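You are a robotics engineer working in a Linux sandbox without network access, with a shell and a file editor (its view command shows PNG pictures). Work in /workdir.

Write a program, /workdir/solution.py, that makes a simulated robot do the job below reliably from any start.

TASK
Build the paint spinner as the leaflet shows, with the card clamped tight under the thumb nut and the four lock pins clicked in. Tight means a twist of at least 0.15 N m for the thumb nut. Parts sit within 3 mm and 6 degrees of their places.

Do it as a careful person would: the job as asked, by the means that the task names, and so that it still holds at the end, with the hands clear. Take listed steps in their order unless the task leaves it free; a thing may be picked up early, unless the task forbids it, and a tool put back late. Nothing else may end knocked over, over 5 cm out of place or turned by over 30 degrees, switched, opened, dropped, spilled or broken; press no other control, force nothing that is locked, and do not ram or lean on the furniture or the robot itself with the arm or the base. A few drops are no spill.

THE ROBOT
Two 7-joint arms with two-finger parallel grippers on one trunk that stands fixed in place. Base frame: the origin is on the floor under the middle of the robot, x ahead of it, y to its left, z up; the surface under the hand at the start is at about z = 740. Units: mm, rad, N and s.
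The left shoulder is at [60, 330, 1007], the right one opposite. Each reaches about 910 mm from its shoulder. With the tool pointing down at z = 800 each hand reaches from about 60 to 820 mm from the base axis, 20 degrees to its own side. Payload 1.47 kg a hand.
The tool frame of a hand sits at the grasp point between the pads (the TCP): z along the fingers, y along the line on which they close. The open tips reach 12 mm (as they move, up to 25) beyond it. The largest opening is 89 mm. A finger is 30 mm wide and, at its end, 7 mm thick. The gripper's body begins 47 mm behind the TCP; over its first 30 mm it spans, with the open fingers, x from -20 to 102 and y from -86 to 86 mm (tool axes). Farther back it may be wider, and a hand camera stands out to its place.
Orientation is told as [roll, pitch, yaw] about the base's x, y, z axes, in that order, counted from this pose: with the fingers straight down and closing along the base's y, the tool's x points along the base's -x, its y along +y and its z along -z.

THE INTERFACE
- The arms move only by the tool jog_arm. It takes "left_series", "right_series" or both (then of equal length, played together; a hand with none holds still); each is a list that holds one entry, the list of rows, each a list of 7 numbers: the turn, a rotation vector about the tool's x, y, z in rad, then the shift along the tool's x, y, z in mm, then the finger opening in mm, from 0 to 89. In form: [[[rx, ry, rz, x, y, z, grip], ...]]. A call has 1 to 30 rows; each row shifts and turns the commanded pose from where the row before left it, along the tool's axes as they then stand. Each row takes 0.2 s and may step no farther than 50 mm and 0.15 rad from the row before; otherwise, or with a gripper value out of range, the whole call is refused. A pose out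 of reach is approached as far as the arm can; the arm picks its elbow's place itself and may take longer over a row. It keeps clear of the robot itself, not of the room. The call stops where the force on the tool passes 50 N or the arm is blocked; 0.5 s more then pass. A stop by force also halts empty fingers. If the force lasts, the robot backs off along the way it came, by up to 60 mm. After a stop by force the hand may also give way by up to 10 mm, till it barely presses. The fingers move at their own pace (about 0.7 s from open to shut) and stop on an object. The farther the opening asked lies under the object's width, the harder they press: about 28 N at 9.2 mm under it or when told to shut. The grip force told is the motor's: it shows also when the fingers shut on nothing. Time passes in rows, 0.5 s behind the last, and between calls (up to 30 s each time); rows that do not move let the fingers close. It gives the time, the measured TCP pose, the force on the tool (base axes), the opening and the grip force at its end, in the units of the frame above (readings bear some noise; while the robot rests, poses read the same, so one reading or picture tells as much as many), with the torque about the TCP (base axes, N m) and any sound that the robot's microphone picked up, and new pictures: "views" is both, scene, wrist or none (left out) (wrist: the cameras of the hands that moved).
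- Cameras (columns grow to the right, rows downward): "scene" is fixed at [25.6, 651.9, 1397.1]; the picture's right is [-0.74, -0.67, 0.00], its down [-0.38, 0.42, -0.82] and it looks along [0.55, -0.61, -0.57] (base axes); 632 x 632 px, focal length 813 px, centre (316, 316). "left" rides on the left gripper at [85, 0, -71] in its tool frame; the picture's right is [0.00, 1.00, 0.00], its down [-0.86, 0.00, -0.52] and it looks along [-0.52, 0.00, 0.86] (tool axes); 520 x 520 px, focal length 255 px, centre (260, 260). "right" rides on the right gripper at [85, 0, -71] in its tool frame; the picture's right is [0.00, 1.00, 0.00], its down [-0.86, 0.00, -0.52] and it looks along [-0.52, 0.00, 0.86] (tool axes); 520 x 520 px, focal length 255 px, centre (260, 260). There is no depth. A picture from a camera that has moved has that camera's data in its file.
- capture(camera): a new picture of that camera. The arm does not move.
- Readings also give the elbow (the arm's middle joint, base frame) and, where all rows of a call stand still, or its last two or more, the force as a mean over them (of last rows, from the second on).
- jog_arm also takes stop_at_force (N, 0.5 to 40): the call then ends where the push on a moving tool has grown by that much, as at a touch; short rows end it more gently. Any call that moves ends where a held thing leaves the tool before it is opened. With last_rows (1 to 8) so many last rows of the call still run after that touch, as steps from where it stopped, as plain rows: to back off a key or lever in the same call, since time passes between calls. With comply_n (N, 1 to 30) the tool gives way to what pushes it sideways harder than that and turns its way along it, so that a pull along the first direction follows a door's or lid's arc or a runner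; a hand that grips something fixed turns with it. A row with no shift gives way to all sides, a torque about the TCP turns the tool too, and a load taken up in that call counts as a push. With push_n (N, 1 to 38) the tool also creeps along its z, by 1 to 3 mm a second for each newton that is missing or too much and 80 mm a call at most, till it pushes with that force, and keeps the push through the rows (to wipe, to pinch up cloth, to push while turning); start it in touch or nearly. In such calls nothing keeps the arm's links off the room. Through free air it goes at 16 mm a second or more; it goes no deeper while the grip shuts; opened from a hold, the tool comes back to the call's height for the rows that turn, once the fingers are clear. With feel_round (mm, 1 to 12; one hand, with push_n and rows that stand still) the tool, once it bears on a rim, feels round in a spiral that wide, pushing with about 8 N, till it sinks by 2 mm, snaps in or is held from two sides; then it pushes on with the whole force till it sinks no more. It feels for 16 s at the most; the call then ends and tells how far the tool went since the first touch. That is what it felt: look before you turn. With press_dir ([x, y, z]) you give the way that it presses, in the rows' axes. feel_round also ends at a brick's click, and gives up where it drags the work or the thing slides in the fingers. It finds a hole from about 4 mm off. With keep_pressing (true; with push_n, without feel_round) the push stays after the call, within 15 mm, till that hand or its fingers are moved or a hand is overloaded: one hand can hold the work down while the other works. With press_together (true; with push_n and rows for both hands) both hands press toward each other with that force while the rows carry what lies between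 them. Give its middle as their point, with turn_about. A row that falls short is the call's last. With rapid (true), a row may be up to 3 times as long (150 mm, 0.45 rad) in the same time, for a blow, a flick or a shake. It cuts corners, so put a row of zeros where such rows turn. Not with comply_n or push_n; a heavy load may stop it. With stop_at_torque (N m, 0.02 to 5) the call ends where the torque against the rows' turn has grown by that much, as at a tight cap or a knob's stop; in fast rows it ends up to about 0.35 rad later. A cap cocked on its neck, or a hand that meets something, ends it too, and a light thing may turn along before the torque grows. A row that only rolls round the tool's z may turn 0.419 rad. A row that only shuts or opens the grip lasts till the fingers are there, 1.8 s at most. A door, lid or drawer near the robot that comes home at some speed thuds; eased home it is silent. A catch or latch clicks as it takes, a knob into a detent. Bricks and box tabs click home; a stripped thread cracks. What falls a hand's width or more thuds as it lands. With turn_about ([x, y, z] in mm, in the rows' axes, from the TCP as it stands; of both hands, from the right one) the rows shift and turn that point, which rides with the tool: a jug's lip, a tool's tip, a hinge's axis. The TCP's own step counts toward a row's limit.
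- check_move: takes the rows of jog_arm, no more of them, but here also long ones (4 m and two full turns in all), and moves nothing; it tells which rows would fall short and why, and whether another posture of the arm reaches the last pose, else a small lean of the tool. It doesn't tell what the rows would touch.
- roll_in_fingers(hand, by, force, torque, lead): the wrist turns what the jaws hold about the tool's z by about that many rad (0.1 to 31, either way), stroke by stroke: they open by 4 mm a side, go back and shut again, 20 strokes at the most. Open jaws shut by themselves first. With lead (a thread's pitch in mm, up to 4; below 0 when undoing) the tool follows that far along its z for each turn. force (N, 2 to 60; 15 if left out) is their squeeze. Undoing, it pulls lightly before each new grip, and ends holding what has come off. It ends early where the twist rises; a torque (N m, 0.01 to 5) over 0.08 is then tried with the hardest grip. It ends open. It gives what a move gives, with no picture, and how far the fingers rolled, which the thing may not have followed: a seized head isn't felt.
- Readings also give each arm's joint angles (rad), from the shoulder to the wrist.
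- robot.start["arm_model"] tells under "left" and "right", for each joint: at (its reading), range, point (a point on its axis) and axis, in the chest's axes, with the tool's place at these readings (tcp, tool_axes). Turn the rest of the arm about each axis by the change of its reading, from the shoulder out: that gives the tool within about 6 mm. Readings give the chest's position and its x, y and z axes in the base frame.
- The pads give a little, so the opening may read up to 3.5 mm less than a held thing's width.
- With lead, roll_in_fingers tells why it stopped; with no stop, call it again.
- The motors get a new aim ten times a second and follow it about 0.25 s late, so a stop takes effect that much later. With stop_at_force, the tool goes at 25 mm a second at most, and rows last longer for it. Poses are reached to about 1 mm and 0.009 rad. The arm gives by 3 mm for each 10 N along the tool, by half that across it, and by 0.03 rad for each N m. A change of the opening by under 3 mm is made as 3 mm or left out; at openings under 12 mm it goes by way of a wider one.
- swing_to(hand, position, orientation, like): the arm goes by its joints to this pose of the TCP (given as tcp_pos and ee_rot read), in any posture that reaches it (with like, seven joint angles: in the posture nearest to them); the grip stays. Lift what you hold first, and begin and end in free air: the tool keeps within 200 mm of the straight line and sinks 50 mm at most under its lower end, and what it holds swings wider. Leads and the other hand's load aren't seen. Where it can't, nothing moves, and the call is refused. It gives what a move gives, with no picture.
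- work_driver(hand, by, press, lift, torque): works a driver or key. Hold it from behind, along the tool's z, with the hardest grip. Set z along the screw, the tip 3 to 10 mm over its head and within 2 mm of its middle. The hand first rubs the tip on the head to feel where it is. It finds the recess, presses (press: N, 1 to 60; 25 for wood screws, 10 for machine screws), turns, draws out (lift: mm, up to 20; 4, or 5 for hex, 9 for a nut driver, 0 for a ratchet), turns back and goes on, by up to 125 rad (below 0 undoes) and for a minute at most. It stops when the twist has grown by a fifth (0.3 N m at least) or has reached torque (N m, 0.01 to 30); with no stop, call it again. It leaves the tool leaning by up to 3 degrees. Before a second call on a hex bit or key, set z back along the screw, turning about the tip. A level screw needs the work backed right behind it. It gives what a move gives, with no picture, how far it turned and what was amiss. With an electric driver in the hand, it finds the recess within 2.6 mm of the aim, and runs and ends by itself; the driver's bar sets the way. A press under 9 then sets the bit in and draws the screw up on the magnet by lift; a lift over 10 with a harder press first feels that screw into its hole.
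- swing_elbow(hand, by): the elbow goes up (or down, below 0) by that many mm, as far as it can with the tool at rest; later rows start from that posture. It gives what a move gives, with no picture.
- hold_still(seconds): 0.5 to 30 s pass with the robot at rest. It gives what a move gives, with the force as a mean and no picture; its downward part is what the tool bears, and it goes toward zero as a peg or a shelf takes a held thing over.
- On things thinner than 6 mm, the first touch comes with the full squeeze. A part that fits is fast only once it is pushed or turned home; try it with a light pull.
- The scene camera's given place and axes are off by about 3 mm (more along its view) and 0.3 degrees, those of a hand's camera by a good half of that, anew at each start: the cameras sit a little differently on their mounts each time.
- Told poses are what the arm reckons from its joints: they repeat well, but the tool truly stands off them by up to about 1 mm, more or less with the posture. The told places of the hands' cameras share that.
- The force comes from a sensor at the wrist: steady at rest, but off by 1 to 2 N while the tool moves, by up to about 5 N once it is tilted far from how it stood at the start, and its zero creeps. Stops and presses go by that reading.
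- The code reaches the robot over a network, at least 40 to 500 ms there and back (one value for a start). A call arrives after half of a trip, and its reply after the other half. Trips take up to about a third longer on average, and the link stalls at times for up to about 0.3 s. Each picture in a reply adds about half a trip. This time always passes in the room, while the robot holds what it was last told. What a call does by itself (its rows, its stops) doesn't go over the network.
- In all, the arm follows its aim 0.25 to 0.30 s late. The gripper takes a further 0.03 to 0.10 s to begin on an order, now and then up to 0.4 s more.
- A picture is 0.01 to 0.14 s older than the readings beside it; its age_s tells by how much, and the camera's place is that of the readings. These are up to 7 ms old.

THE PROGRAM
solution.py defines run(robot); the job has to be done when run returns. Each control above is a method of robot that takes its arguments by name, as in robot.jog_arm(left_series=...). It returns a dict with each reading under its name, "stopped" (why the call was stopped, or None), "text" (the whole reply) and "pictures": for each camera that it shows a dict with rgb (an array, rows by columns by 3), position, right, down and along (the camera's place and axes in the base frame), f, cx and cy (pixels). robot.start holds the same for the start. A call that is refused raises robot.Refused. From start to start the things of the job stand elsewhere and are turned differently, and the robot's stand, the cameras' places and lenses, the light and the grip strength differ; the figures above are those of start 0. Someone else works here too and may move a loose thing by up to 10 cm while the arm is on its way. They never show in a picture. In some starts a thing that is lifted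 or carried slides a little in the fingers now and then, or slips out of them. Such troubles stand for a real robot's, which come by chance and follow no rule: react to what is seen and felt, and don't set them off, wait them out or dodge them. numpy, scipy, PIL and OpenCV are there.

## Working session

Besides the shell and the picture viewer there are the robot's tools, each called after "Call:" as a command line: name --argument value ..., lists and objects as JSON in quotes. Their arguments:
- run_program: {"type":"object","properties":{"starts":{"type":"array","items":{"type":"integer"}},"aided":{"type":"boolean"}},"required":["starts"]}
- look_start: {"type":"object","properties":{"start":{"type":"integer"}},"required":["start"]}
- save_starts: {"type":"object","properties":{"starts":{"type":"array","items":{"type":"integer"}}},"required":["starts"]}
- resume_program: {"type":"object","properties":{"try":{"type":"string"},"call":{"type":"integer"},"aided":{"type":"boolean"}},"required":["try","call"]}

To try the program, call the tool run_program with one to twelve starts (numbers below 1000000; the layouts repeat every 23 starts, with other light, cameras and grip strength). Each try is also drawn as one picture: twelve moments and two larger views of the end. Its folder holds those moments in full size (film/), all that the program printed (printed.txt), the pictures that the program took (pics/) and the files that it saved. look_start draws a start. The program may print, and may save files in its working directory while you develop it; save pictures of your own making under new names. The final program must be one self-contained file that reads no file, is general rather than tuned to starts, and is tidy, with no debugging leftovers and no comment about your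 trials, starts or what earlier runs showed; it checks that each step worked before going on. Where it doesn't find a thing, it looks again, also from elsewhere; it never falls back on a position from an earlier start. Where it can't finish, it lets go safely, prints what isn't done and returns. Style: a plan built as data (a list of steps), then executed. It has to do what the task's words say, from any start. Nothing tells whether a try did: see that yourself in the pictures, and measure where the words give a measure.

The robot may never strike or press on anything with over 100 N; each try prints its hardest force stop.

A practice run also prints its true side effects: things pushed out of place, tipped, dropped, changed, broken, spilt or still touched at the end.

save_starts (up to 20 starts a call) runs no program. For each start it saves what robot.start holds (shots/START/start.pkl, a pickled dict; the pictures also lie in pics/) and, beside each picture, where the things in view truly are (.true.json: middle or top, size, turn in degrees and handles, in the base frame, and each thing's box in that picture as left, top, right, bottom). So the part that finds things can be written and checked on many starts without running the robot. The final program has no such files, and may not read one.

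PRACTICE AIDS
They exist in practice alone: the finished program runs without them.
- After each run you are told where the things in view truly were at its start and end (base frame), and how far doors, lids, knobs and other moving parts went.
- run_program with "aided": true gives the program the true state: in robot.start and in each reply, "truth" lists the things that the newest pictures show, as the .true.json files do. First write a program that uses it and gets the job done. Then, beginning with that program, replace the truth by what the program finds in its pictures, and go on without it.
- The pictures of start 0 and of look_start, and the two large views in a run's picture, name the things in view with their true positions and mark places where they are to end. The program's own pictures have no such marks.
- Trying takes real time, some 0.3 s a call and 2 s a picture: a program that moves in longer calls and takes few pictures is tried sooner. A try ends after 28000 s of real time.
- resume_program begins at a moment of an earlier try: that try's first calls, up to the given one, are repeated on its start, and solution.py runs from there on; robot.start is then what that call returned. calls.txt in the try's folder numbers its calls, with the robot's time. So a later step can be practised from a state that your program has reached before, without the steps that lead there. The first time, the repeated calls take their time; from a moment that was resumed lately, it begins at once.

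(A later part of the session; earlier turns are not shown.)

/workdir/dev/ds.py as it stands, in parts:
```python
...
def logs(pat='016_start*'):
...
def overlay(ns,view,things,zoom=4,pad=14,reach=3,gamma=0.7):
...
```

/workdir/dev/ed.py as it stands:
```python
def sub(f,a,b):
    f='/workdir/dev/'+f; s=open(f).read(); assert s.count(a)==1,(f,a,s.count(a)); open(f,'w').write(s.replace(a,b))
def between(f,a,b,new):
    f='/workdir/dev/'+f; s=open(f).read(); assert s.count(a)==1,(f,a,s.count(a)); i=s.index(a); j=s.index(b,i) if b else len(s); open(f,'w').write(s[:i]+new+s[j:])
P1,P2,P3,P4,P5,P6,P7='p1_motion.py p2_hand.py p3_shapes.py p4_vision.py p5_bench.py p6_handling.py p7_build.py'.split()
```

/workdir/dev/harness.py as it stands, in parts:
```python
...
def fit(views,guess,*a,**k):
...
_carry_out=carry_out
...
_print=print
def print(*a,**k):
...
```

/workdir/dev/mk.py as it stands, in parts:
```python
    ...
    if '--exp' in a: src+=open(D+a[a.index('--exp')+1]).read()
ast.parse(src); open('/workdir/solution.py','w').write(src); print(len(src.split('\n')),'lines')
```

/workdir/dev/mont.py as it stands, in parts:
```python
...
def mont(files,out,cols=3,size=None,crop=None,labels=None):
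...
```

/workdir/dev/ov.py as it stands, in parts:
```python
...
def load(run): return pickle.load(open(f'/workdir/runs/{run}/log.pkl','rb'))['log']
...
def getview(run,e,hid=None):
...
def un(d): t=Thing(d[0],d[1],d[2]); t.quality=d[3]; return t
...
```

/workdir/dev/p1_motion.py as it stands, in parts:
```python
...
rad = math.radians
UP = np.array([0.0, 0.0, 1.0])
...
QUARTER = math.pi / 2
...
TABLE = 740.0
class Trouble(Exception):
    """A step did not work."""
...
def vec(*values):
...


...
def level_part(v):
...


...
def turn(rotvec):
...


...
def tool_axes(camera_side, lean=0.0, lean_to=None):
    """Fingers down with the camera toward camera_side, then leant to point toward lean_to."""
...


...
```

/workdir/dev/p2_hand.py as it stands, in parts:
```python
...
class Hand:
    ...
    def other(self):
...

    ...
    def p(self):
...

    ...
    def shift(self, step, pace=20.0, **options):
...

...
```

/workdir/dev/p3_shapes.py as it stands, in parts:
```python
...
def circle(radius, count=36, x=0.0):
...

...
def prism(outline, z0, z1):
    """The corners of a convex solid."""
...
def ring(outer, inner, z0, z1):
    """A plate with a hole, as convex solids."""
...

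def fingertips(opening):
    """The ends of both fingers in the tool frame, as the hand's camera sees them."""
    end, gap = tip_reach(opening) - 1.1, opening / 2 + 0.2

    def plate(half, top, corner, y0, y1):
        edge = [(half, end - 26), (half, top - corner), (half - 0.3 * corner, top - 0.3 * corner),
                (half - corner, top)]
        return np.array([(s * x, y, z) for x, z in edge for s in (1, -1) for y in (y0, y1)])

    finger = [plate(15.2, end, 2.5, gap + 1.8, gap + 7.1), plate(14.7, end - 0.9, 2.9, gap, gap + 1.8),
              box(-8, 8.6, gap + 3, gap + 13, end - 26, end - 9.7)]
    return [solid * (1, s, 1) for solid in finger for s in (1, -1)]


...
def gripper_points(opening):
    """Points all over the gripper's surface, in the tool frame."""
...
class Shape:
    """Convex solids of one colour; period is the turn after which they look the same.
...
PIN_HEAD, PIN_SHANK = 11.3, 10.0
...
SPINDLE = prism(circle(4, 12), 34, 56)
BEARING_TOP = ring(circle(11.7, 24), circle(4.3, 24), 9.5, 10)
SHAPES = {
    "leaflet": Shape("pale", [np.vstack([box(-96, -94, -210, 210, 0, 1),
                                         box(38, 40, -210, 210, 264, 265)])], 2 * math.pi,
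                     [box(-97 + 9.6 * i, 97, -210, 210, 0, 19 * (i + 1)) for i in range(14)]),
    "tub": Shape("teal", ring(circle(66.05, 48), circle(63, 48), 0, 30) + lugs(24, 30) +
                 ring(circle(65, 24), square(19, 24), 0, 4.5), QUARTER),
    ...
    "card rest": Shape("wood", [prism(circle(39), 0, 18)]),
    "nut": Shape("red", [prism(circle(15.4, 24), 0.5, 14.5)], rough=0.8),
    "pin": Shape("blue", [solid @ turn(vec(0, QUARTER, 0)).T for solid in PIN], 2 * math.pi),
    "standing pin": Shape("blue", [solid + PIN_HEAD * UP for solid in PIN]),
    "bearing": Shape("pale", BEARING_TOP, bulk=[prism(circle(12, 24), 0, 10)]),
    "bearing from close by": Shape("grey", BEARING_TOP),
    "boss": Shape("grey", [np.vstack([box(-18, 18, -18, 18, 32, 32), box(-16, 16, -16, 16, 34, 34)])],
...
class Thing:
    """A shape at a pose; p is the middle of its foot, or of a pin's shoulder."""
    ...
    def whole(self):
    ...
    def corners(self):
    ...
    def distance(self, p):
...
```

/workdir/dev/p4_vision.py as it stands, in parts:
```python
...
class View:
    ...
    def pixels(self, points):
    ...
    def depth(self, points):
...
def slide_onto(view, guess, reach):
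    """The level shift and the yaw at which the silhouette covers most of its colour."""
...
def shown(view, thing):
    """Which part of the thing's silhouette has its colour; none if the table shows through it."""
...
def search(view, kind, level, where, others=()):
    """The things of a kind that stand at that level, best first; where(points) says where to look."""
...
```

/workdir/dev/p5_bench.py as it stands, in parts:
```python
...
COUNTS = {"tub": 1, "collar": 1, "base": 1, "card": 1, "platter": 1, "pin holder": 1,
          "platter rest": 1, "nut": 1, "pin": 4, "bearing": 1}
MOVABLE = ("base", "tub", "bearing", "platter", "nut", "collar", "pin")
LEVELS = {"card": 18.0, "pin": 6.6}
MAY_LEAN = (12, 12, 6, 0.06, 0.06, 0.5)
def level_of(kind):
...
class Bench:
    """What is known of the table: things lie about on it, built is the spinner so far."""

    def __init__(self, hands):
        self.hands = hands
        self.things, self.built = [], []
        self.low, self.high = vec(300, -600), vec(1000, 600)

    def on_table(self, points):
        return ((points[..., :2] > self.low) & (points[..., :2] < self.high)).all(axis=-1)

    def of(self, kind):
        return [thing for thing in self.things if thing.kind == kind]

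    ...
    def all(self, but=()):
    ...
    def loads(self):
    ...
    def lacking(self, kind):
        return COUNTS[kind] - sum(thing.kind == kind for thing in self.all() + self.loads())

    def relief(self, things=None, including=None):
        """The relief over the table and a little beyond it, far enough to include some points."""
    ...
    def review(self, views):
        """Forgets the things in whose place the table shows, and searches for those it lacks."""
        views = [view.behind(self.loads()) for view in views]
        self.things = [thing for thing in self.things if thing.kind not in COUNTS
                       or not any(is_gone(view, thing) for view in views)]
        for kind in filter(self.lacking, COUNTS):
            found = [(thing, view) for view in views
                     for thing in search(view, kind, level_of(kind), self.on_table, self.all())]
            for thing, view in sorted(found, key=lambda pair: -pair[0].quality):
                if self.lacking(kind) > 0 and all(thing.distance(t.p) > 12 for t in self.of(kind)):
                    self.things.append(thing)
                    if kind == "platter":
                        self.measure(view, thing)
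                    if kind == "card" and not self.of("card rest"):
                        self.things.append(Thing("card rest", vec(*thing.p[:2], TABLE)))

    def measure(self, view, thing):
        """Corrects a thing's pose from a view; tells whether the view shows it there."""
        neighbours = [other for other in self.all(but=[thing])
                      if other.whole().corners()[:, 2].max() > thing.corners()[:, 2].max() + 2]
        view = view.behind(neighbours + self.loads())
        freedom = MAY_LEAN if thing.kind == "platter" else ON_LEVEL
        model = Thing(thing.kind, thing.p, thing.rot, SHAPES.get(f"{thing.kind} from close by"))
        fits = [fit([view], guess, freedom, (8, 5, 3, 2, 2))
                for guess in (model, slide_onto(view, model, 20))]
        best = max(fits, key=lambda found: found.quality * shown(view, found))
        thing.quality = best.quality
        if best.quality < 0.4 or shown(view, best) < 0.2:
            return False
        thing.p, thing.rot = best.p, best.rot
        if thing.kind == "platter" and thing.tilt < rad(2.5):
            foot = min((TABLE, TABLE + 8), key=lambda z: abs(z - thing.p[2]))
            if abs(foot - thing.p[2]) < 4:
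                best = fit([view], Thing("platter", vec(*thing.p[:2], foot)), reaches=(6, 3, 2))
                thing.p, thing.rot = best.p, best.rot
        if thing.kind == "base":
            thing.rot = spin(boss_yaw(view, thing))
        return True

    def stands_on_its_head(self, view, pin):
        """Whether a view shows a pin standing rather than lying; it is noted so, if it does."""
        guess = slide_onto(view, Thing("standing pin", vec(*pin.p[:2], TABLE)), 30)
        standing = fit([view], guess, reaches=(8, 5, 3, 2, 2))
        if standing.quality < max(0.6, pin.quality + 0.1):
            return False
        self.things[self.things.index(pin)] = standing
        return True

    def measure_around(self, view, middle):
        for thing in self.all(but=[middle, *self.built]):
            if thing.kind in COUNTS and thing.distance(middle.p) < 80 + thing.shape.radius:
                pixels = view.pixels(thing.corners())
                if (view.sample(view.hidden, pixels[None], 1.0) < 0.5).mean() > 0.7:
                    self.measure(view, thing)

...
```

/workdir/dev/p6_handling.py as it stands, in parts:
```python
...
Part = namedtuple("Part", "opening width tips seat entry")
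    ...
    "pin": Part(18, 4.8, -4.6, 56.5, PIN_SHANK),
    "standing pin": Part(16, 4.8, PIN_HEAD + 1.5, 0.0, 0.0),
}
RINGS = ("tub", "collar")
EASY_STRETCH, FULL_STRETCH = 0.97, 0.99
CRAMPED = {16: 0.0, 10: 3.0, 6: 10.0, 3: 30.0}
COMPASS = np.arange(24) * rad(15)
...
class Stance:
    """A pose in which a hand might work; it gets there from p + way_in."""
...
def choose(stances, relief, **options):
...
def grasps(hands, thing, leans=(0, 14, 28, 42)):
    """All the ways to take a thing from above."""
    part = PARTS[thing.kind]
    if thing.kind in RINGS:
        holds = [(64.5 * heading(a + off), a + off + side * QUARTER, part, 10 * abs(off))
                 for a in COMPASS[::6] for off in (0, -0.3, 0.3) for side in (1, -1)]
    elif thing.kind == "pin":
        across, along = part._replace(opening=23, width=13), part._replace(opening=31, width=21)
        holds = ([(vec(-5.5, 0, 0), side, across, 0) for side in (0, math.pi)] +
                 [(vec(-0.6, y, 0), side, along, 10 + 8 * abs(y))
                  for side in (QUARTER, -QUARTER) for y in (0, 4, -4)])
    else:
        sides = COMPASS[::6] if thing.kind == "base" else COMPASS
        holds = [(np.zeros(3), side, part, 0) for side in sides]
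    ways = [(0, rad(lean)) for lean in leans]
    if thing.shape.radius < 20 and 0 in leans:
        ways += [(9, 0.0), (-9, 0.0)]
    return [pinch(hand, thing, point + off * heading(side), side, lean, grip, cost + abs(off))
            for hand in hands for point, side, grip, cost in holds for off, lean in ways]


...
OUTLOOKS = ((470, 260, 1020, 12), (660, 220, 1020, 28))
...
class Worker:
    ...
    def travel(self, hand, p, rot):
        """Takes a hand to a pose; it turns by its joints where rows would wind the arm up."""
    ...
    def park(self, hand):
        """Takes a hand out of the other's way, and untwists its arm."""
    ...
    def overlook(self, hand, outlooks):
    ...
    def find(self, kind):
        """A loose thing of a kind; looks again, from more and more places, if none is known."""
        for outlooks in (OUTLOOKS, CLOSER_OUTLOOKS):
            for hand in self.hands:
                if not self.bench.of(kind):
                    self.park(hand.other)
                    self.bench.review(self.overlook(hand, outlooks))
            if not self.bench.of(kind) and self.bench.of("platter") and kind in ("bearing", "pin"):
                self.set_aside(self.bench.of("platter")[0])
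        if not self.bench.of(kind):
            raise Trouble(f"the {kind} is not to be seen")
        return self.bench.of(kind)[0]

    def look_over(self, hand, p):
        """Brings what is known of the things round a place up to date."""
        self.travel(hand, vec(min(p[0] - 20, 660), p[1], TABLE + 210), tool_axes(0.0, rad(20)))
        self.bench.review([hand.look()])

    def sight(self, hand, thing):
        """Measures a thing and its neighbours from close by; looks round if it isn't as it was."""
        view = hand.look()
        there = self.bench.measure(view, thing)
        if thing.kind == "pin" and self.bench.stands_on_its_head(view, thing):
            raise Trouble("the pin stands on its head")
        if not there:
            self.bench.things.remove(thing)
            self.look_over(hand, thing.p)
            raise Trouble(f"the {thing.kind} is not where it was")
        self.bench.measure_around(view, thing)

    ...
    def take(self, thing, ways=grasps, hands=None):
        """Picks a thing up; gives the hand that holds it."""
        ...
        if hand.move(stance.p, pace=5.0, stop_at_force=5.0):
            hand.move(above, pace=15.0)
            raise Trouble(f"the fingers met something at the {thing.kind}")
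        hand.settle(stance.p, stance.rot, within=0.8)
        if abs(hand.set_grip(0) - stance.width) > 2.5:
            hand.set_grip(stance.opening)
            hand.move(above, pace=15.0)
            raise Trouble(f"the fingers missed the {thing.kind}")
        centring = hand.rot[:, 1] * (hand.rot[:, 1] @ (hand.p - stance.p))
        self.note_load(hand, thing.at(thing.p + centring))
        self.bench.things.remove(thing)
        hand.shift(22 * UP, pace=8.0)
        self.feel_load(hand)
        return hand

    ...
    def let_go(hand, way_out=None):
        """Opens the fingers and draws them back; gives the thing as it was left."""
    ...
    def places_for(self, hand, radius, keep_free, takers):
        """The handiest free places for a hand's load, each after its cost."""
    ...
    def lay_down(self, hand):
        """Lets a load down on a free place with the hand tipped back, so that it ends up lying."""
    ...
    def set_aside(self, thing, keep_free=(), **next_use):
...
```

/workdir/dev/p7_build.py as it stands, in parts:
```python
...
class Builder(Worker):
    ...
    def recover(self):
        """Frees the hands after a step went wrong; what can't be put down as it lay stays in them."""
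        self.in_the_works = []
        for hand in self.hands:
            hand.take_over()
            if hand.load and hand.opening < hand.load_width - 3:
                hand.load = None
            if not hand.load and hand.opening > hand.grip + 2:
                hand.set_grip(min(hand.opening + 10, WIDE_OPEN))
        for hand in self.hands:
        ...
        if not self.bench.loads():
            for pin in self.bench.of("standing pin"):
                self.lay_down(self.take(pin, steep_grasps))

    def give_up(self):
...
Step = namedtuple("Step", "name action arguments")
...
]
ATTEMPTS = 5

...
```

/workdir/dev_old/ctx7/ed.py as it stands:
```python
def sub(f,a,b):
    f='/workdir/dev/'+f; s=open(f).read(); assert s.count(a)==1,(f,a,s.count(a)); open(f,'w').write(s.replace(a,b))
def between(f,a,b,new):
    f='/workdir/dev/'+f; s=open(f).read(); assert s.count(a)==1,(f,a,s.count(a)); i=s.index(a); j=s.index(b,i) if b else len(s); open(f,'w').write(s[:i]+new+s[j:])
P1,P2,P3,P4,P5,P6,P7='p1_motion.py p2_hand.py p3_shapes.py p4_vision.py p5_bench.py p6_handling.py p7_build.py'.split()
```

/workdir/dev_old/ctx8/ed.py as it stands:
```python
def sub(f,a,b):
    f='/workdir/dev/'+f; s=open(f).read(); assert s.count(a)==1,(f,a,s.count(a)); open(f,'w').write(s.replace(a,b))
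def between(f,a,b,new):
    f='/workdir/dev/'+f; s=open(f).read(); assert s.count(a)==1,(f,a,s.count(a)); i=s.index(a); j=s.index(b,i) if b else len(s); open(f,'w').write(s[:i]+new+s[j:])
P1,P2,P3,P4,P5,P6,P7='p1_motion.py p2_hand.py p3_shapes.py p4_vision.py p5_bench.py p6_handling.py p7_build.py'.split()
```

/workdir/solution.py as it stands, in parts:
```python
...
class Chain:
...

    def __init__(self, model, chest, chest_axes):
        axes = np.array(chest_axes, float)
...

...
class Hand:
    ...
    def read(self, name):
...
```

View /workdir/tmp/a.png

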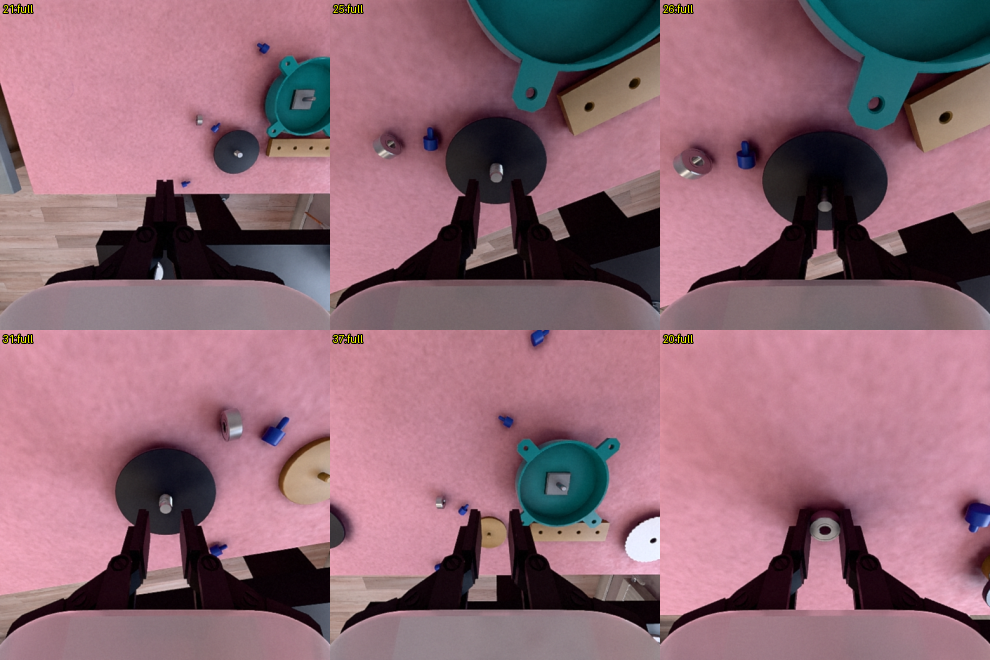

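```bash
cd /workdir/dev && cat > _e.py <<'E'
from ed import *
sub(P3,'''def fingertips(opening):''','''def on_edge(solids, radius, thickness):
    """The solids of a disc, stood on its rim with its axis along x."""
    return [(solid - thickness / 2 * UP) @ turn(vec(0, QUARTER, 0)).T + radius * UP for solid in solids]


def fingertips(opening):''')
sub(P3,'''BEARING_TOP = ring(circle(11.7, 24), circle(4.3, 24), 9.5, 10)
''','''BEARING = [prism(circle(12, 24), 0, 10)]
BEARING_TOP = ring(circle(11.7, 24), circle(4.3, 24), 9.5, 10)
BEARING_UPPER_RIM = ring(circle(12, 24), circle(11.5, 24), 0, 10)[8:18]
NUT = [prism(circle(15.4, 24), 0.5, 14.5)]
''')
sub(P3,'''    "nut": Shape("red", [prism(circle(15.4, 24), 0.5, 14.5)], rough=0.8),
''','''    "nut": Shape("red", NUT, rough=0.8),
    "nut on edge": Shape("red", on_edge(NUT, 15.7, 15), math.pi, rough=0.8),
''')
sub(P3,'''    "bearing": Shape("pale", BEARING_TOP, bulk=[prism(circle(12, 24), 0, 10)]),
''','''    "bearing": Shape("pale", BEARING_TOP, bulk=BEARING),
    "bearing on edge": Shape("grey", on_edge(BEARING_UPPER_RIM, 12, 10), math.pi, on_edge(BEARING, 12, 10)),
''')
E
python3 _e.py; cat > t_edge2.py <<'E'
import sys; sys.path.insert(0,'/workdir/dev')
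from ov import *
run='038_start32'; ims=[];lab=[]
print(np.round(SHAPES['bearing on edge'].corners.min(0),1),np.round(SHAPES['bearing on edge'].corners.max(0),1))
for k,e in enumerate(load(run)):
    b=[t for t in e['truth'] or [] if t['name']=='thrust bearing']
    if b and b[0]['tilt']>60 and b[0]['centre'][2]<760:
        v=getview(run,e); c=np.array(b[0]['centre']); uv=v.pixels(c)
        if uv.min()>10 and uv[0]<510 and uv[1]<425:
            near=lambda p: np.linalg.norm(p[...,:2]-c[:2],axis=-1)<40
            f=search(v,'bearing on edge',TABLE,near); g=search(v,'bearing',TABLE,near)
            t=fit([v],slide_onto(v,Thing('bearing on edge',vec(*c[:2],TABLE)),10),reaches=(4,3,2,2))
            print(k,'d%.0f'%v.depth(c),c,b[0]['yaw'],'search',[(np.round(t.p-c)[:2],round(math.degrees(t.yaw)),round(t.quality,2)) for t in f],'flat',[round(t.quality,2) for t in g],'fit',np.round(t.p-c)[:2],round(math.degrees(t.yaw)),'q%.2f s%.2f'%(t.quality,shown(v,t)))
            if len(ims)<10: ims.append(overlay(ns,v,[t],190,pad=8)); lab.append(str(k))
mont(ims,'/workdir/tmp/a.png',5,labels=lab)
E
python3 t_edge2.py
```

```text
[ -5.  -11.7  15. ] [ 5.  11.7 24.1]
21 d346 [516. 187. 752.] 0.0 search [] flat [] fit [-3. -0.] 84 q0.58 s0.00
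22 d383 [516. 187. 752.] 0.0 search [] flat [] fit [-1. 15.] 80 q0.00 s0.00
25 d163 [516. 187. 752.] 0.0 search [] flat [] fit [-3. -1.] -78 q0.46 s0.00
26 d133 [516. 187. 752.] 0.0 search [(array([-0., -1.]), -86, np.float64(0.33)), (array([-0., -1.]), -86, np.float64(0.33))] flat [] fit [-0. -1.] -87 q0.49 s0.68
27 d345 [516. 187. 752.] 0.0 search [] flat [] fit [-3. -0.] -93 q0.50 s0.00
28 d383 [516. 187. 752.] 0.0 search [] flat [] fit [15. 15.] -60 q0.00 s0.00
31 d131 [516. 187. 752.] 0.0 search [(array([ 3., -0.]), -81, np.float64(0.38))] flat [] fit [ 3. -0.] -81 q0.56 s0.00
32 d100 [516. 187. 752.] 0.0 search [(array([ 2., -1.]), -83, np.float64(0.38))] flat [] fit [ 2. -1.] -85 q0.53 s0.00
34 d244 [516. 187. 752.] 0.0 search [(array([-1., -1.]), 86, np.float64(0.35)), (array([-1., -1.]), 87, np.float64(0.35))] flat [] fit [-1. -1.] 89 q0.56 s0.00
35 d302 [516. 187. 752.] 0.0 search [] flat [] fit [ 2. -1.] 98 q0.58 s0.00
37 d288 [516. 187. 752.] 0.0 search [] flat [] fit [-3. -2.] -79 q0.47 s0.67
38 d210 [516. 187. 752.] 0.0 search [] flat [] fit [-3. -1.] -84 q0.64 s0.00
42 d290 [516. 187. 752.] 0.0 search [] flat [] fit [-0. 14.] 12 q0.25 s0.20
46 d250 [516. 187. 752.] 0.0 search [(array([-1., -2.]), 85, np.float64(0.29))] flat [np.float64(0.14)] fit [-1. -2.] 85 q0.50 s0.56
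47 d346 [516. 187. 752.] 0.0 search [] flat [] fit [ 5. -0.] -81 q0.54 s0.00
48 d383 [516. 187. 752.] 0.0 search [] flat [] fit [  8. -15.] 40 q0.00 s0.00
51 d258 [516. 187. 752.] 0.0 search [] flat [] fit [13. 22.] 60 q0.00 s0.00
54 d247 [516. 187. 752.] 0.0 search [(array([-1., -1.]), 85, np.float64(0.29))] flat [] fit [-1. -1.] 85 q0.43 s0.00
55 d304 [516. 187. 752.] 0.0 search [] flat [] fit [ 2. -1.] 98 q0.55 s0.00
57 d291 [516. 187. 752.] 0.0 search [] flat [] fit [ 4. -1.] 83 q0.57 s0.00
58 d212 [516. 187. 752.] 0.0 search [] flat [] fit [-3. -1.] -84 q0.60 s0.00
62 d289 [516. 187. 752.] 0.0 search [] flat [] fit [ 1. 14.] 10 q0.25 s0.22
66 d253 [516. 187. 752.] 0.0 search [] flat [] fit [ -3. -14.] -44 q0.31 s0.62
67 d347 [516. 187. 752.] 0.0 search [] flat [] fit [ 5. -0.] -84 q0.58 s0.00
68 d383 [516. 187. 752.] 0.0 search [] flat [] fit [-3. -9.] 0 q0.00 s0.01
71 d258 [516. 187. 752.] 0.0 search [] flat [] fit [13. 22.] 60 q0.00 s0.00
74 d245 [516. 187. 752.] 0.0 search [(array([-1., -1.]), 87, np.float64(0.35)), (array([-1., -1.]), 88, np.float64(0.33))] flat [] fit [-2. -1.] 87 q0.50 s0.68
75 d303 [516. 187. 752.] 0.0 search [] flat [] fit [ 2. -1.] 98 q0.62 s0.00
77 d289 [516. 187. 752.] 0.0 search [] flat [] fit [-0. -2.] 90 q0.47 s0.00
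78 d211 [516. 187. 752.] 0.0 search [] flat [] fit [ 5. -1.] 85 q0.50 s0.00
82 d289 [516. 187. 752.] 0.0 search [] flat [] fit [-1. 15.] 17 q0.25 s0.17
```

View /workdir/tmp/a.png

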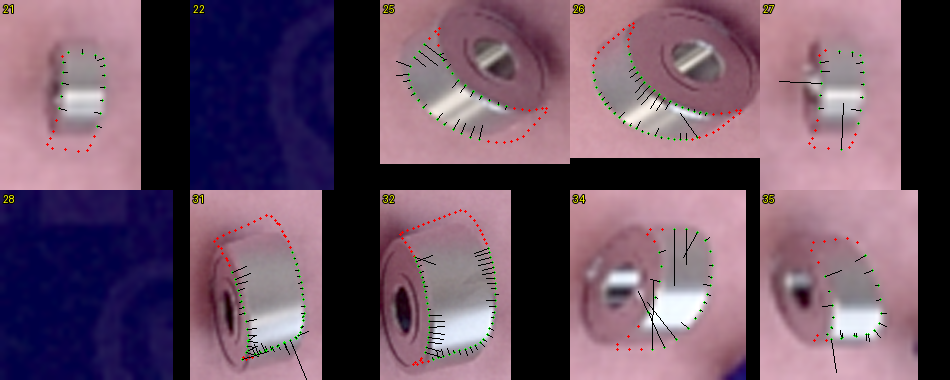

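```bash
cd /workdir/dev && cat > _e.py <<'E'
from ed import *
sub(P3,'[8:18]','[10:16]')
sub(P5,'''LEVELS = {"card"''','''UPSET = {"pin": "standing pin", "bearing": "bearing on edge", "nut": "nut on edge"}
LEVELS = {"card"''')
sub(P5,'''    """What is known of the table: things lie about on it, built is the spinner so far."""
''','''    """What is known of the table: things lie about on it, built is the spinner so far.

    handled are the kinds of things that have been picked up, and so may have fallen.
    """
''')
sub(P5,'''        self.things, self.built = [], []
''','''        self.things, self.built, self.handled = [], [], set()
''')
sub(P5,'''        return COUNTS[kind] - sum(thing.kind == kind for thing in self.all() + self.loads())
''','''        known = [thing.kind for thing in self.all() + self.loads()]
        return COUNTS[kind] - known.count(kind) - known.count(UPSET.get(kind))

    def upset(self):
        """The things that don't lie as they should."""
        return [thing for thing in self.things if thing.kind in UPSET.values()]
''')
between(P5,'''        for kind in filter(self.lacking, COUNTS):''','    def measure(self','''        for kind in COUNTS:
            self.search_for(views, kind, kind)
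        if "bearing" in self.handled:
            self.search_for(views, "bearing", UPSET["bearing"])

    def search_for(self, views, kind, looks):
        """Notes the things of a kind that are lacking and that the views show with these looks."""
        found = [(thing, view) for view in views if self.lacking(kind) > 0
                 for thing in search(view, looks, level_of(looks), self.on_table, self.all())]
        for thing, view in sorted(found, key=lambda pair: -pair[0].quality):
            if self.lacking(kind) > 0 and all(thing.distance(other.p) > 12 for other in self.of(looks)):
                self.things.append(thing)
                if kind == "platter":
                    self.measure(view, thing)
                if kind == "card" and not self.of("card rest"):
                    self.things.append(Thing("card rest", vec(*thing.p[:2], TABLE)))

''')
sub(P5,'''        if "bearing" in self.handled:
            self.search_for(views, "bearing", UPSET["bearing"])
''','''        for kind in self.handled & {*UPSET}:
            self.search_for(views, kind, UPSET[kind])
''')
between(P5,'    def stands_on_its_head(','    def measure_around(','''    def is_upset(self, view, thing):
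        """Whether a view shows a thing on its head or its edge instead; it is noted so, if it does."""
        if thing.kind not in self.handled & {*UPSET}:
            return False
        guess = slide_onto(view, Thing(UPSET[thing.kind], vec(*thing.p[:2], TABLE)), 30)
        upset = fit([view], guess, reaches=(8, 5, 3, 2, 2))
        if upset.quality < max(0.55, thing.quality + 0.1):
            return False
        self.things[self.things.index(thing)] = upset
        return True

''')
sub(P6,'''        if thing.kind == "pin" and self.bench.stands_on_its_head(view, thing):
            raise Trouble("the pin stands on its head")
''','''        if self.bench.is_upset(view, thing):
            raise Trouble(f"the {thing.kind} does not lie flat")
''')
sub(P6,'''    "standing pin": Part(16, 4.8, PIN_HEAD + 1.5, 0.0, 0.0),
''','''    "standing pin": Part(16, 4.8, PIN_HEAD + 1.5, 0.0, 0.0),
    "bearing on edge": Part(38, 23.6, 3.0, 0.0, 0.0),
    "nut on edge": Part(43, 31.4, 6.0, 0.0, 0.0),
''')
sub(P6,'''        sides = COMPASS[::6] if thing.kind == "base" else COMPASS
''','''        sides = COMPASS[::6] if thing.kind == "base" else COMPASS[::12] if thing.shape.period else COMPASS
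''')
between(P6,'''                if not self.bench.of(kind):
                    self.park(hand.other)''','    def look_over(','''                if not self.bench.of(kind) and not self.bench.upset():
                    self.park(hand.other)
                    self.bench.review(self.overlook(hand, outlooks))
            if self.bench.of(kind):
                return self.bench.of(kind)[0]
            if self.bench.upset():
                raise Trouble(f"the {kind} does not lie flat")
            if outlooks is OUTLOOKS and self.bench.of("platter") and kind in ("bearing", "pin"):
                self.set_aside(self.bench.of("platter")[0])
        raise Trouble(f"the {kind} is not to be seen")

''')
sub(P6,'''        centring = hand.rot''','''        self.bench.handled.add(thing.kind)
        centring = hand.rot''')
sub(P7,'''            for pin in self.bench.of("standing pin"):
                self.lay_down(self.take(pin, steep_grasps))
''','''            for thing in self.bench.upset():
                self.lay_down(self.take(thing, steep_grasps))
''')
sub(P7,'ATTEMPTS = 5','ATTEMPTS = 8')
E
python3 _e.py; python3 t_edge2.py | awk '{print}' | sed 's/np.float64//g;s/array//g;s/\[516. 187. 752.\] 0.0//' | cut -c1-130 | head -16; grep -n "shown(view, best)" p5_bench.py; cat t_stand.py 2>/dev/null | head -20; ls t_*.py
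```

```text
[-5.  -8.5 20.2] [ 5.   8.5 24.1]
21 d346  search [(([ 2., -0.]), 88, (0.56))] flat [] fit [ 2. -0.] 89 q0.72 s0.78
22 d383  search [] flat [] fit [ 9. 13.] -40 q0.00 s0.00
25 d163  search [(([-1., -1.]), -85, (0.71)), (([-1., -1.]), -85, (0.67))] flat [] fit [-1. -1.] -85 q0.78 s0.86
26 d133  search [(([-1., -1.]), -87, (0.74)), (([-1., -1.]), -87, (0.74))] flat [] fit [-1. -1.] -87 q0.83 s0.89
27 d345  search [(([ 2., -0.]), 89, (0.6))] flat [] fit [ 3. -0.] -85 q0.61 s0.82
28 d383  search [] flat [] fit [13. 12.] -60 q0.00 s0.00
31 d131  search [(([ 2., -0.]), -84, (0.65))] flat [] fit [ 2. -0.] -84 q0.73 s0.89
32 d100  search [(([ 1., -1.]), -88, (0.64))] flat [] fit [ 1. -1.] -88 q0.70 s0.91
34 d244  search [(([ 0., -1.]), 94, (0.75)), (([ 0., -1.]), -85, (0.75))] flat [] fit [ 0. -1.] 94 q0.91 s0.82
35 d302  search [(([ 1., -1.]), 93, (0.67))] flat [] fit [ 2. -1.] -79 q0.75 s0.91
37 d288  search [(([ 3., -2.]), -88, (0.68))] flat [] fit [ 3. -2.] 89 q0.80 s0.81
38 d210  search [(([ 0., -1.]), 91, (0.68))] flat [] fit [ 0. -1.] 90 q0.81 s0.88
42 d290  search [(([ 4., -3.]), -84, (0.37)), (([ 4., -2.]), -94, (0.36))] flat [] fit [ 3. -2.] -93 q0.45 s0.81
46 d250  search [] flat [(0.14)] fit [7. 4.] 83 q0.25 s0.65
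47 d346  search [(([ 0., -1.]), -89, (0.59))] flat [] fit [ 3. -1.] -85 q0.61 s0.78
126:        if best.quality < 0.4 or shown(view, best) < 0.2:
import sys; sys.path.insert(0,'/workdir/dev')
from ov import *
SHAPES['standing pin']=Shape('blue',[SHAPES['pin'].corners[s]@LYING.T+PIN_HEAD*UP for s in SHAPES['pin'].solids])
print(SHAPES['standing pin'].corners[:,2].min(),SHAPES['standing pin'].top)
def iou(v,t,o):
    m=v.draw([t]); near=v.draw([t,o],grow=2)&~v.hidden; c=v.masks['blue']&near; m&=near
    return (m&c).sum()/max(1,(m|c).sum())
res=[]
for name,d in logs(sys.argv[1]):
    for k,e in enumerate(d['log']):
        if 'sight' not in e['by']: continue
        fs=[f for f in e['fits'][:2] if f[0][0]=='pin' and f[3]!='x']
        if not fs: continue
        v=getview(name,e,fs[0][2]); t=max((un(f[0]) for f in fs),key=lambda t:t.quality)
        if t.quality<0.3: continue
        s=fit([v],slide_onto(v,Thing('standing pin',vec(*t.p[:2],TABLE)),30),reaches=(8,5,3,2,2))
        res.append((s.quality-t.quality,name,k,t.quality,s.quality,shown(v,t),shown(v,s),iou(v,t,s),iou(v,s,t)))
res.sort(reverse=True)
for r in res[:25]: print(r[1],r[2],np.round(r[3:],2))
print(len(res))
t_ba1.py
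t_ba2.py
t_bear.py
t_bear2.py
t_boss.py
t_cal.py
t_cam.py
t_cam2.py
t_col.py
t_dist.py
t_edge.py
t_edge2.py
t_el2.py
t_elbow.py
t_fing.py
t_fing2.py
t_kin.py
t_mis.py
t_mis2.py
t_mis3.py
t_mis4.py
t_nut.py
t_pin.py
t_pin2.py
t_pin3.py
t_ref.py
t_ring.py
t_room.py
t_site.py
t_site2.py
t_slide.py
t_slip.py
t_snap.py
t_stand.py
t_sur.py
t_v.py
```

```bash
cd /workdir/dev && cat > _e.py <<'E'
from ed import *
between(P5,'    def is_upset(','    def measure_around(','''    def lies_otherwise(self, view, thing):
        """Whether a view shows a thing upset instead of flat, or the reverse; it is noted so, if it does."""
        kind = OTHERWISE.get(thing.kind)
        if not self.handled & {kind, thing.kind} or not kind:
            return False
        guess = slide_onto(view, Thing(kind, vec(*thing.p[:2], level_of(kind))), 30)
        other = fit([view], guess, reaches=(8, 5, 3, 2, 2))
        if other.quality < max(0.55, thing.quality + 0.1):
            return False
        self.things[self.things.index(thing)] = other
        return True

''')
sub(P5,'''LEVELS = {"card"''','''OTHERWISE = {**UPSET, **{upset: flat for flat, upset in UPSET.items()}}
LEVELS = {"card"''')
sub(P6,'''        if self.bench.is_upset(view, thing):
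            raise Trouble(f"the {thing.kind} does not lie flat")
''','''        if self.bench.lies_otherwise(view, thing):
            raise Trouble(f"the {thing.kind} does not lie as it seemed")
''')
E
python3 _e.py; cat > t_stand2.py <<'E'
import sys; sys.path.insert(0,'/workdir/dev')
from ov import *
UP_={"pin": "standing pin", "bearing": "bearing on edge", "nut": "nut on edge"}
res={}
for name,d in logs(sys.argv[1]):
    for k,e in enumerate(d['log']):
        if 'sight' not in e['by']: continue
        fs=[f for f in e['fits'][:2] if f[0][0] in('nut','bearing')]
        if not fs: continue
        v=getview(name,e); t=max((un(f[0]) for f in fs),key=lambda t:t.quality)
        s=fit([v],slide_onto(v,Thing(UP_[t.kind],vec(*t.p[:2],TABLE)),30),reaches=(8,5,3,2,2))
        res.setdefault(t.kind,[]).append((round(s.quality-t.quality,2),name,k,round(t.quality,2),round(s.quality,2)))
for k,r in res.items(): print(k,len(r),sorted(r,reverse=True)[:6])
E
python3 t_stand2.py '03[3-8]_*' | sed 's/np.float64//g'
```

```text
bearing 37 [(0.18, '036_start22', 23, 0.21, 0.38), (0.16, '036_start22', 27, 0.24, 0.4), (0.14, '036_start22', 21, 0.19, 0.33), (0.09, '036_start22', 19, 0.26, 0.35), (0.08, '036_start22', 25, 0.25, 0.33), (-0.49, '038_start42', 17, 0.76, 0.27)]
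nut 23 [(-0.09, '038_start37', 32, 0.77, 0.68), (-0.12, '036_start17', 33, 0.69, 0.57), (-0.13, '038_start42', 36, 0.81, 0.68), (-0.14, '038_start27', 39, 0.79, 0.65), (-0.15, '038_start40', 34, 0.62, 0.47), (-0.15, '035_start16', 33, 0.69, 0.54)]
```

```bash
cd /workdir/dev && cat > x_edge.py <<'E'

def experiment(b):
    def truth(kind): _print(kind,[(t['centre'],t['tilt']) for t in _TRUTH.get(kind,[])],[(t.kind,t.p.round(),round(t.quality,2)) for t in b.bench.things if kind in t.kind])
    for kind in ('nut','bearing'):
        hand=b.take(b.find(kind),functools.partial(grasps,leans=(60,)))
        body = np.vstack([gripper_points(round(hand.opening)), hand.load.whole().corners()])
        places, stances = b.places_for(hand, hand.load.shape.radius + 20, (), [hand]), []
        for rot in (tool_axes(side, rad(-29)) for side in COMPASS[::3]):
            offset = (8 - (body @ rot[2]).min()) * UP - level_part(rot @ hand.load.p)
            stances += [Stance(hand, vec(*p[:2], TABLE) + offset, rot, 20, cost) for cost, p in places]
        stance = choose(stances, b.bench.relief())
        b.park(hand.other); b.travel(hand, stance.p, stance.rot)
        hand.shift(-8 * UP, pace=1.5, stop_at_force=2.0)
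        b.look_over(hand, b.let_go(hand).p); truth(kind)
        step=Step('x '+kind,lambda b: b.let_go(b.hands[0]) if 0 else b.set_aside(b.find(kind)),())
        _print(_carry_out(b,step)); b.look_over(hand,b.find(kind).p); truth(kind)
E
python3 mk.py --resume 038_start27 4 --last 3 --exp x_edge.py
```

```text
resume 038_start27 call 112
2227 lines
```

Call:
resume_program --try "038_start27" --call 112 --aided true

```text
start 27: the program ran to its end; ended at 387 s after 130 calls; force stops 0; side effects: none; picture: runs/042_start27/film.png
truly, at the start (base frame, mm): spinner base middle [732.0, -47.0, 768.0], turned 76.0 degrees; drip tub middle [734.0, 129.0, 755.0], turned -94.0 degrees; thrust bearing middle [729.0, 290.0, 745.0], turned 140.0 degrees; spinner platter middle [687.0, 325.0, 757.0], turned -81.0 degrees; spin card middle [494.0, -178.0, 759.0], turned -69.0 degrees; splash collar middle [742.0, -245.0, 759.0], turned 169.0 degrees; thumb nut middle [525.0, -341.0, 747.0], turned -138.0 degrees; lock pin middle [481.0, 254.0, 747.0], turned 41.0 degrees; lock pin middle [616.0, -3.0, 747.0], turned -146.0 degrees; lock pin middle [618.0, 148.0, 747.0], turned -31.0 degrees; lock pin middle [602.0, -299.0, 747.0], turned -40.0 degrees; card rest middle [494.0, -178.0, 749.0], turned -69.0 degrees; pin holder middle [555.0, 0.0, 748.0], turned -90.0 degrees; platter rest middle [555.0, 175.0, 749.0], turned -90.0 degrees
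truly, at the end (base frame, mm): spinner base middle [641.0, 0.0, 768.0], turned 90.0 degrees; drip tub middle [641.0, 0.0, 777.0], turned 1.0 degrees; thrust bearing middle [661.0, 360.0, 745.0], turned -93.0 degrees; spinner platter middle [693.0, 488.0, 757.0], turned -81.0 degrees; spin card middle [494.0, -178.0, 759.0], turned -69.0 degrees; splash collar middle [742.0, -245.0, 759.0], turned 169.0 degrees; thumb nut middle [659.0, -521.0, 747.0], turned 4.0 degrees; lock pin middle [481.0, 254.0, 747.0], turned 41.0 degrees; lock pin middle [614.0, -394.0, 747.0], turned -90.0 degrees; lock pin middle [618.0, 148.0, 747.0], turned -31.0 degrees; lock pin middle [602.0, -299.0, 747.0], turned -40.0 degrees; platter rest middle [555.0, 175.0, 749.0], turned -90.0 degrees; card rest middle [494.0, -178.0, 749.0], turned -69.0 degrees; pin holder middle [555.0, 0.0, 748.0], turned -90.0 degrees
[112] The paint spinner is built.
nut [([550.0, -481.0, 756.0], 90)] [('nut on edge', array([ 550., -481.,  740.]), np.float64(0.96))]
True
nut [([659.0, -521.0, 747.0], 0)] [('nut', array([ 660., -520.,  740.]), 0.0)]
bearing [([710.0, 282.0, 745.0], 0)] [('bearing', array([710., 281., 740.]), np.float64(0.93))]
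True
bearing [([661.0, 360.0, 745.0], 0)] [('bearing', array([660., 360., 740.]), 0.0)]
calls 241 time 386.3
```

```bash
cd /workdir; r=$(ls runs | tail -1); grep -E "fit (measure|lies|note)|!!|set_grip" runs/$r/trace.txt | grep -E "nut|bearing|!!|set_grip" | sed 's/T\[[^]]*\]//;s/q\[[^]]*\]//;s/  */ /g;s/moved \[[^]]*\]//' | cut -c1-130 | head -60
```

```text
!! The paint spinner is built.
 fit measure nut p[ 524. -340.7 740. ]  turned 0.0 tilt 0.0 q0.94 err [-1. 0.3 0.2] tilt0
 fit measure nut p[ 524. -340.7 740. ]  turned 0.0 tilt 0.0 q0.94 err [-1. 0.3 0.2] tilt0
 122 201s r experiment>take>set_grip p[ 514.8 -345.2 768.4] w31.7 F[-0.3 -0.2 -0.4] 
 fit note_load nut p[ 524.16 -340.17 740.71]  turned 0.0 tilt 0.0 q0.63 err [-0.8 -0.2 -0. ] tilt0
 130 216s r experiment>let_go>set_grip p[ 566.9 -467.6 768.8] w41.6 F[-0.1 0. 0.6] 
 fit measure nut on edge p[ 550.8 -480.52 740. ]  turned 0.6 tilt 0.0 q0.77
 fit measure nut on edge p[ 550.8 -480.52 740. ]  turned 0.6 tilt 0.0 q0.79
 fit lies_otherwise nut p[ 553.7 -478.54 740. ]  turned 0.0 tilt 0.0 q0.24 err [ 3.7 2.5 -8.8] tilt90
 142 238s r recover>take>set_grip p[ 554.9 -476.5 774.2] w32.3 F[-0.1 -0.1 1. ] 
 fit note_load nut on edge p[ 551.36 -480.26 739.48]  turned 0.0 tilt 0.0 q1.00
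 148 250s r lay_down>let_go>set_grip p[ 577. -488.3 769.3] w42.0 F[0.1 0.1 0.6] 
 fit measure nut p[ 565.86 -489.81 740. ]  turned 0.0 tilt 0.0 q0.74 err [0.9 0.2 0.2] tilt0
 fit measure nut p[ 565.86 -489.81 740. ]  turned 0.0 tilt 0.0 q0.74 err [0.9 0.2 0.2] tilt0
 fit lies_otherwise nut on edge p[ 572.04 -491.21 740. ]  turned 7.3 tilt 0.0 q0.58
 159 266s r set_aside>take>set_grip p[ 565.8 -489.6 766.8] w31.7 F[ 0.1 -0.2 0.1] 
 fit note_load nut p[ 566.15 -489.17 740. ]  turned 0.0 tilt 0.0 q0.38 err [ 1.1 0.8 -0.8] tilt0
 169 278s r set_down>let_go>set_grip p[ 659.6 -520.4 766.6] w41.6 F[ 0.1 -0.5 0.1] 
 180 296s l set_aside>take>set_grip p[687.5 324.1 783.8] w11.7 F[-0.3 -0.9 0.8] 
 192 312s l set_down>let_go>set_grip p[692.4 487.1 783.8] w21.1 F[-0.1 -0.5 0.5] 
 fit measure bearing p[728.18 290.46 740. ]  turned 0.0 tilt 0.0 q0.99 err [-0.8 0.5 0. ] tilt0
 fit measure bearing p[728.18 290.46 740. ]  turned 0.0 tilt 0.0 q0.99 err [-0.8 0.5 0. ] tilt0
 205 332s l experiment>take>set_grip p[718.1 293.1 767.9] w24.0 F[-0.1 0. 0.5] 
 fit note_load bearing p[728.19 290.3 740.09]  turned 0.0 tilt 0.0 q0.82 err [-0.8 0.3 0.1] tilt0
 219 354s l experiment>let_go>set_grip p[708. 323.3 769.3] w33.7 F[ 0. -0.4 0.9] 
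 fit measure bearing p[710.33 281.83 740. ]  turned 0.0 tilt 0.0 q1.00 err [ 0.3 -0.2 0. ] tilt0
 fit measure bearing p[710.33 281.83 740. ]  turned 0.0 tilt 0.0 q1.00 err [ 0.3 -0.2 0. ] tilt0
 fit lies_otherwise bearing on edge p[715.97 283.92 740. ]  turned 2.0 tilt 0.0 q0.34
 228 369s l set_aside>take>set_grip p[710.1 282.4 766.5] w24.0 F[-0.1 -0.2 0.6] 
 fit note_load bearing p[709.96 282.37 740. ]  turned 0.0 tilt 0.0 q0.91 err [-0. 0.4 0. ] tilt0
 237 381s l set_down>let_go>set_grip p[660.4 359.8 766.2] w33.7 F[ 0.3 -0.7 0.1] 
```

```bash
cd /workdir/dev && python3 mk.py --final && cd .. && awk 'length>110{print FILENAME":"FNR": "$0}' solution.py; python3 - <<'E'
import ast,re,collections
s=open('/workdir/solution.py').read(); t=ast.parse(s)
words=collections.Counter(re.findall(r'[A-Za-z_]\w*',s))
for n in ast.walk(t):
    if isinstance(n,(ast.FunctionDef,ast.ClassDef)) and words[n.name]<2 and not n.name.startswith('__'): print('unused def',n.name)
    if isinstance(n,ast.FunctionDef):
        used=collections.Counter(x.id for x in ast.walk(n) if isinstance(x,ast.Name) and isinstance(x.ctx,ast.Load))
        for a in n.args.args:
            if a.arg not in used and a.arg!='self': print('unused arg',n.name,a.arg)
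        for x in ast.walk(n):
            if isinstance(x,ast.Name) and isinstance(x.ctx,ast.Store) and x.id not in used and x.id!='_': print('unused var',n.name,x.id)
        k=n.args.args[len(n.args.args)-len(n.args.defaults):]
        for a in k:
            calls=[c for c in ast.walk(t) if isinstance(c,ast.Call) and (getattr(c.func,'attr',None) or getattr(c.func,'id',None))==n.name]
            i=[x.arg for x in n.args.args if x.arg!='self'].index(a.arg)
            if n.name!='__init__' and not any(len(c.args)>i or any(kw.arg in(a.arg,None) for kw in c.keywords) or any(isinstance(x,ast.Starred) for x in c.args) for c in calls): print('default never given',n.name,a.arg)
for n in t.body:
    if isinstance(n,ast.Assign):
        for x in ast.walk(n.targets[0]):
            if isinstance(x,ast.Name) and words[x.id]<2: print('unused const',x.id)
for a in set(re.findall(r'self\.(\w+)\b',s)):
    if words[a]<2: print('attr',a)
E
grep -n "#" solution.py | grep -v "# ---" ; head -20 solution.py
```

```text
2109 lines
solution.py:449:         return hand.aim - 0.7 * drift - more * give, turn(0.7 * rotvec_of(self.rot @ hand.rot.T)) @ hand.aim_rot
solution.py:1900:         rot = tool_axes(np.sign(giver.load.rot[0, 0]) * giver.outward * QUARTER, rad(45), -giver.outward * QUARTER)
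default never given grasps leans
unused var posture at
unused arg grip_nut nut
1128:# opening and width of the grip, height of the fingertips on the part, its height on the
1129:# spinner, and how far above that it first meets the part below
1255:# x, y to the hand's own side, z and lean in degrees of the poses that overlook the table
import contextlib
import copy
import functools
import itertools
import math
from collections import namedtuple

import cv2
import numpy as np
from scipy.spatial.transform import Rotation

rad = math.radians
UP = np.array([0.0, 0.0, 1.0])
FINGERS_DOWN = np.diag([-1.0, 1.0, -1.0])
QUARTER = math.pi / 2
SIDES = ("left", "right")
WIDE_OPEN = 89.0
TABLE = 740.0
```

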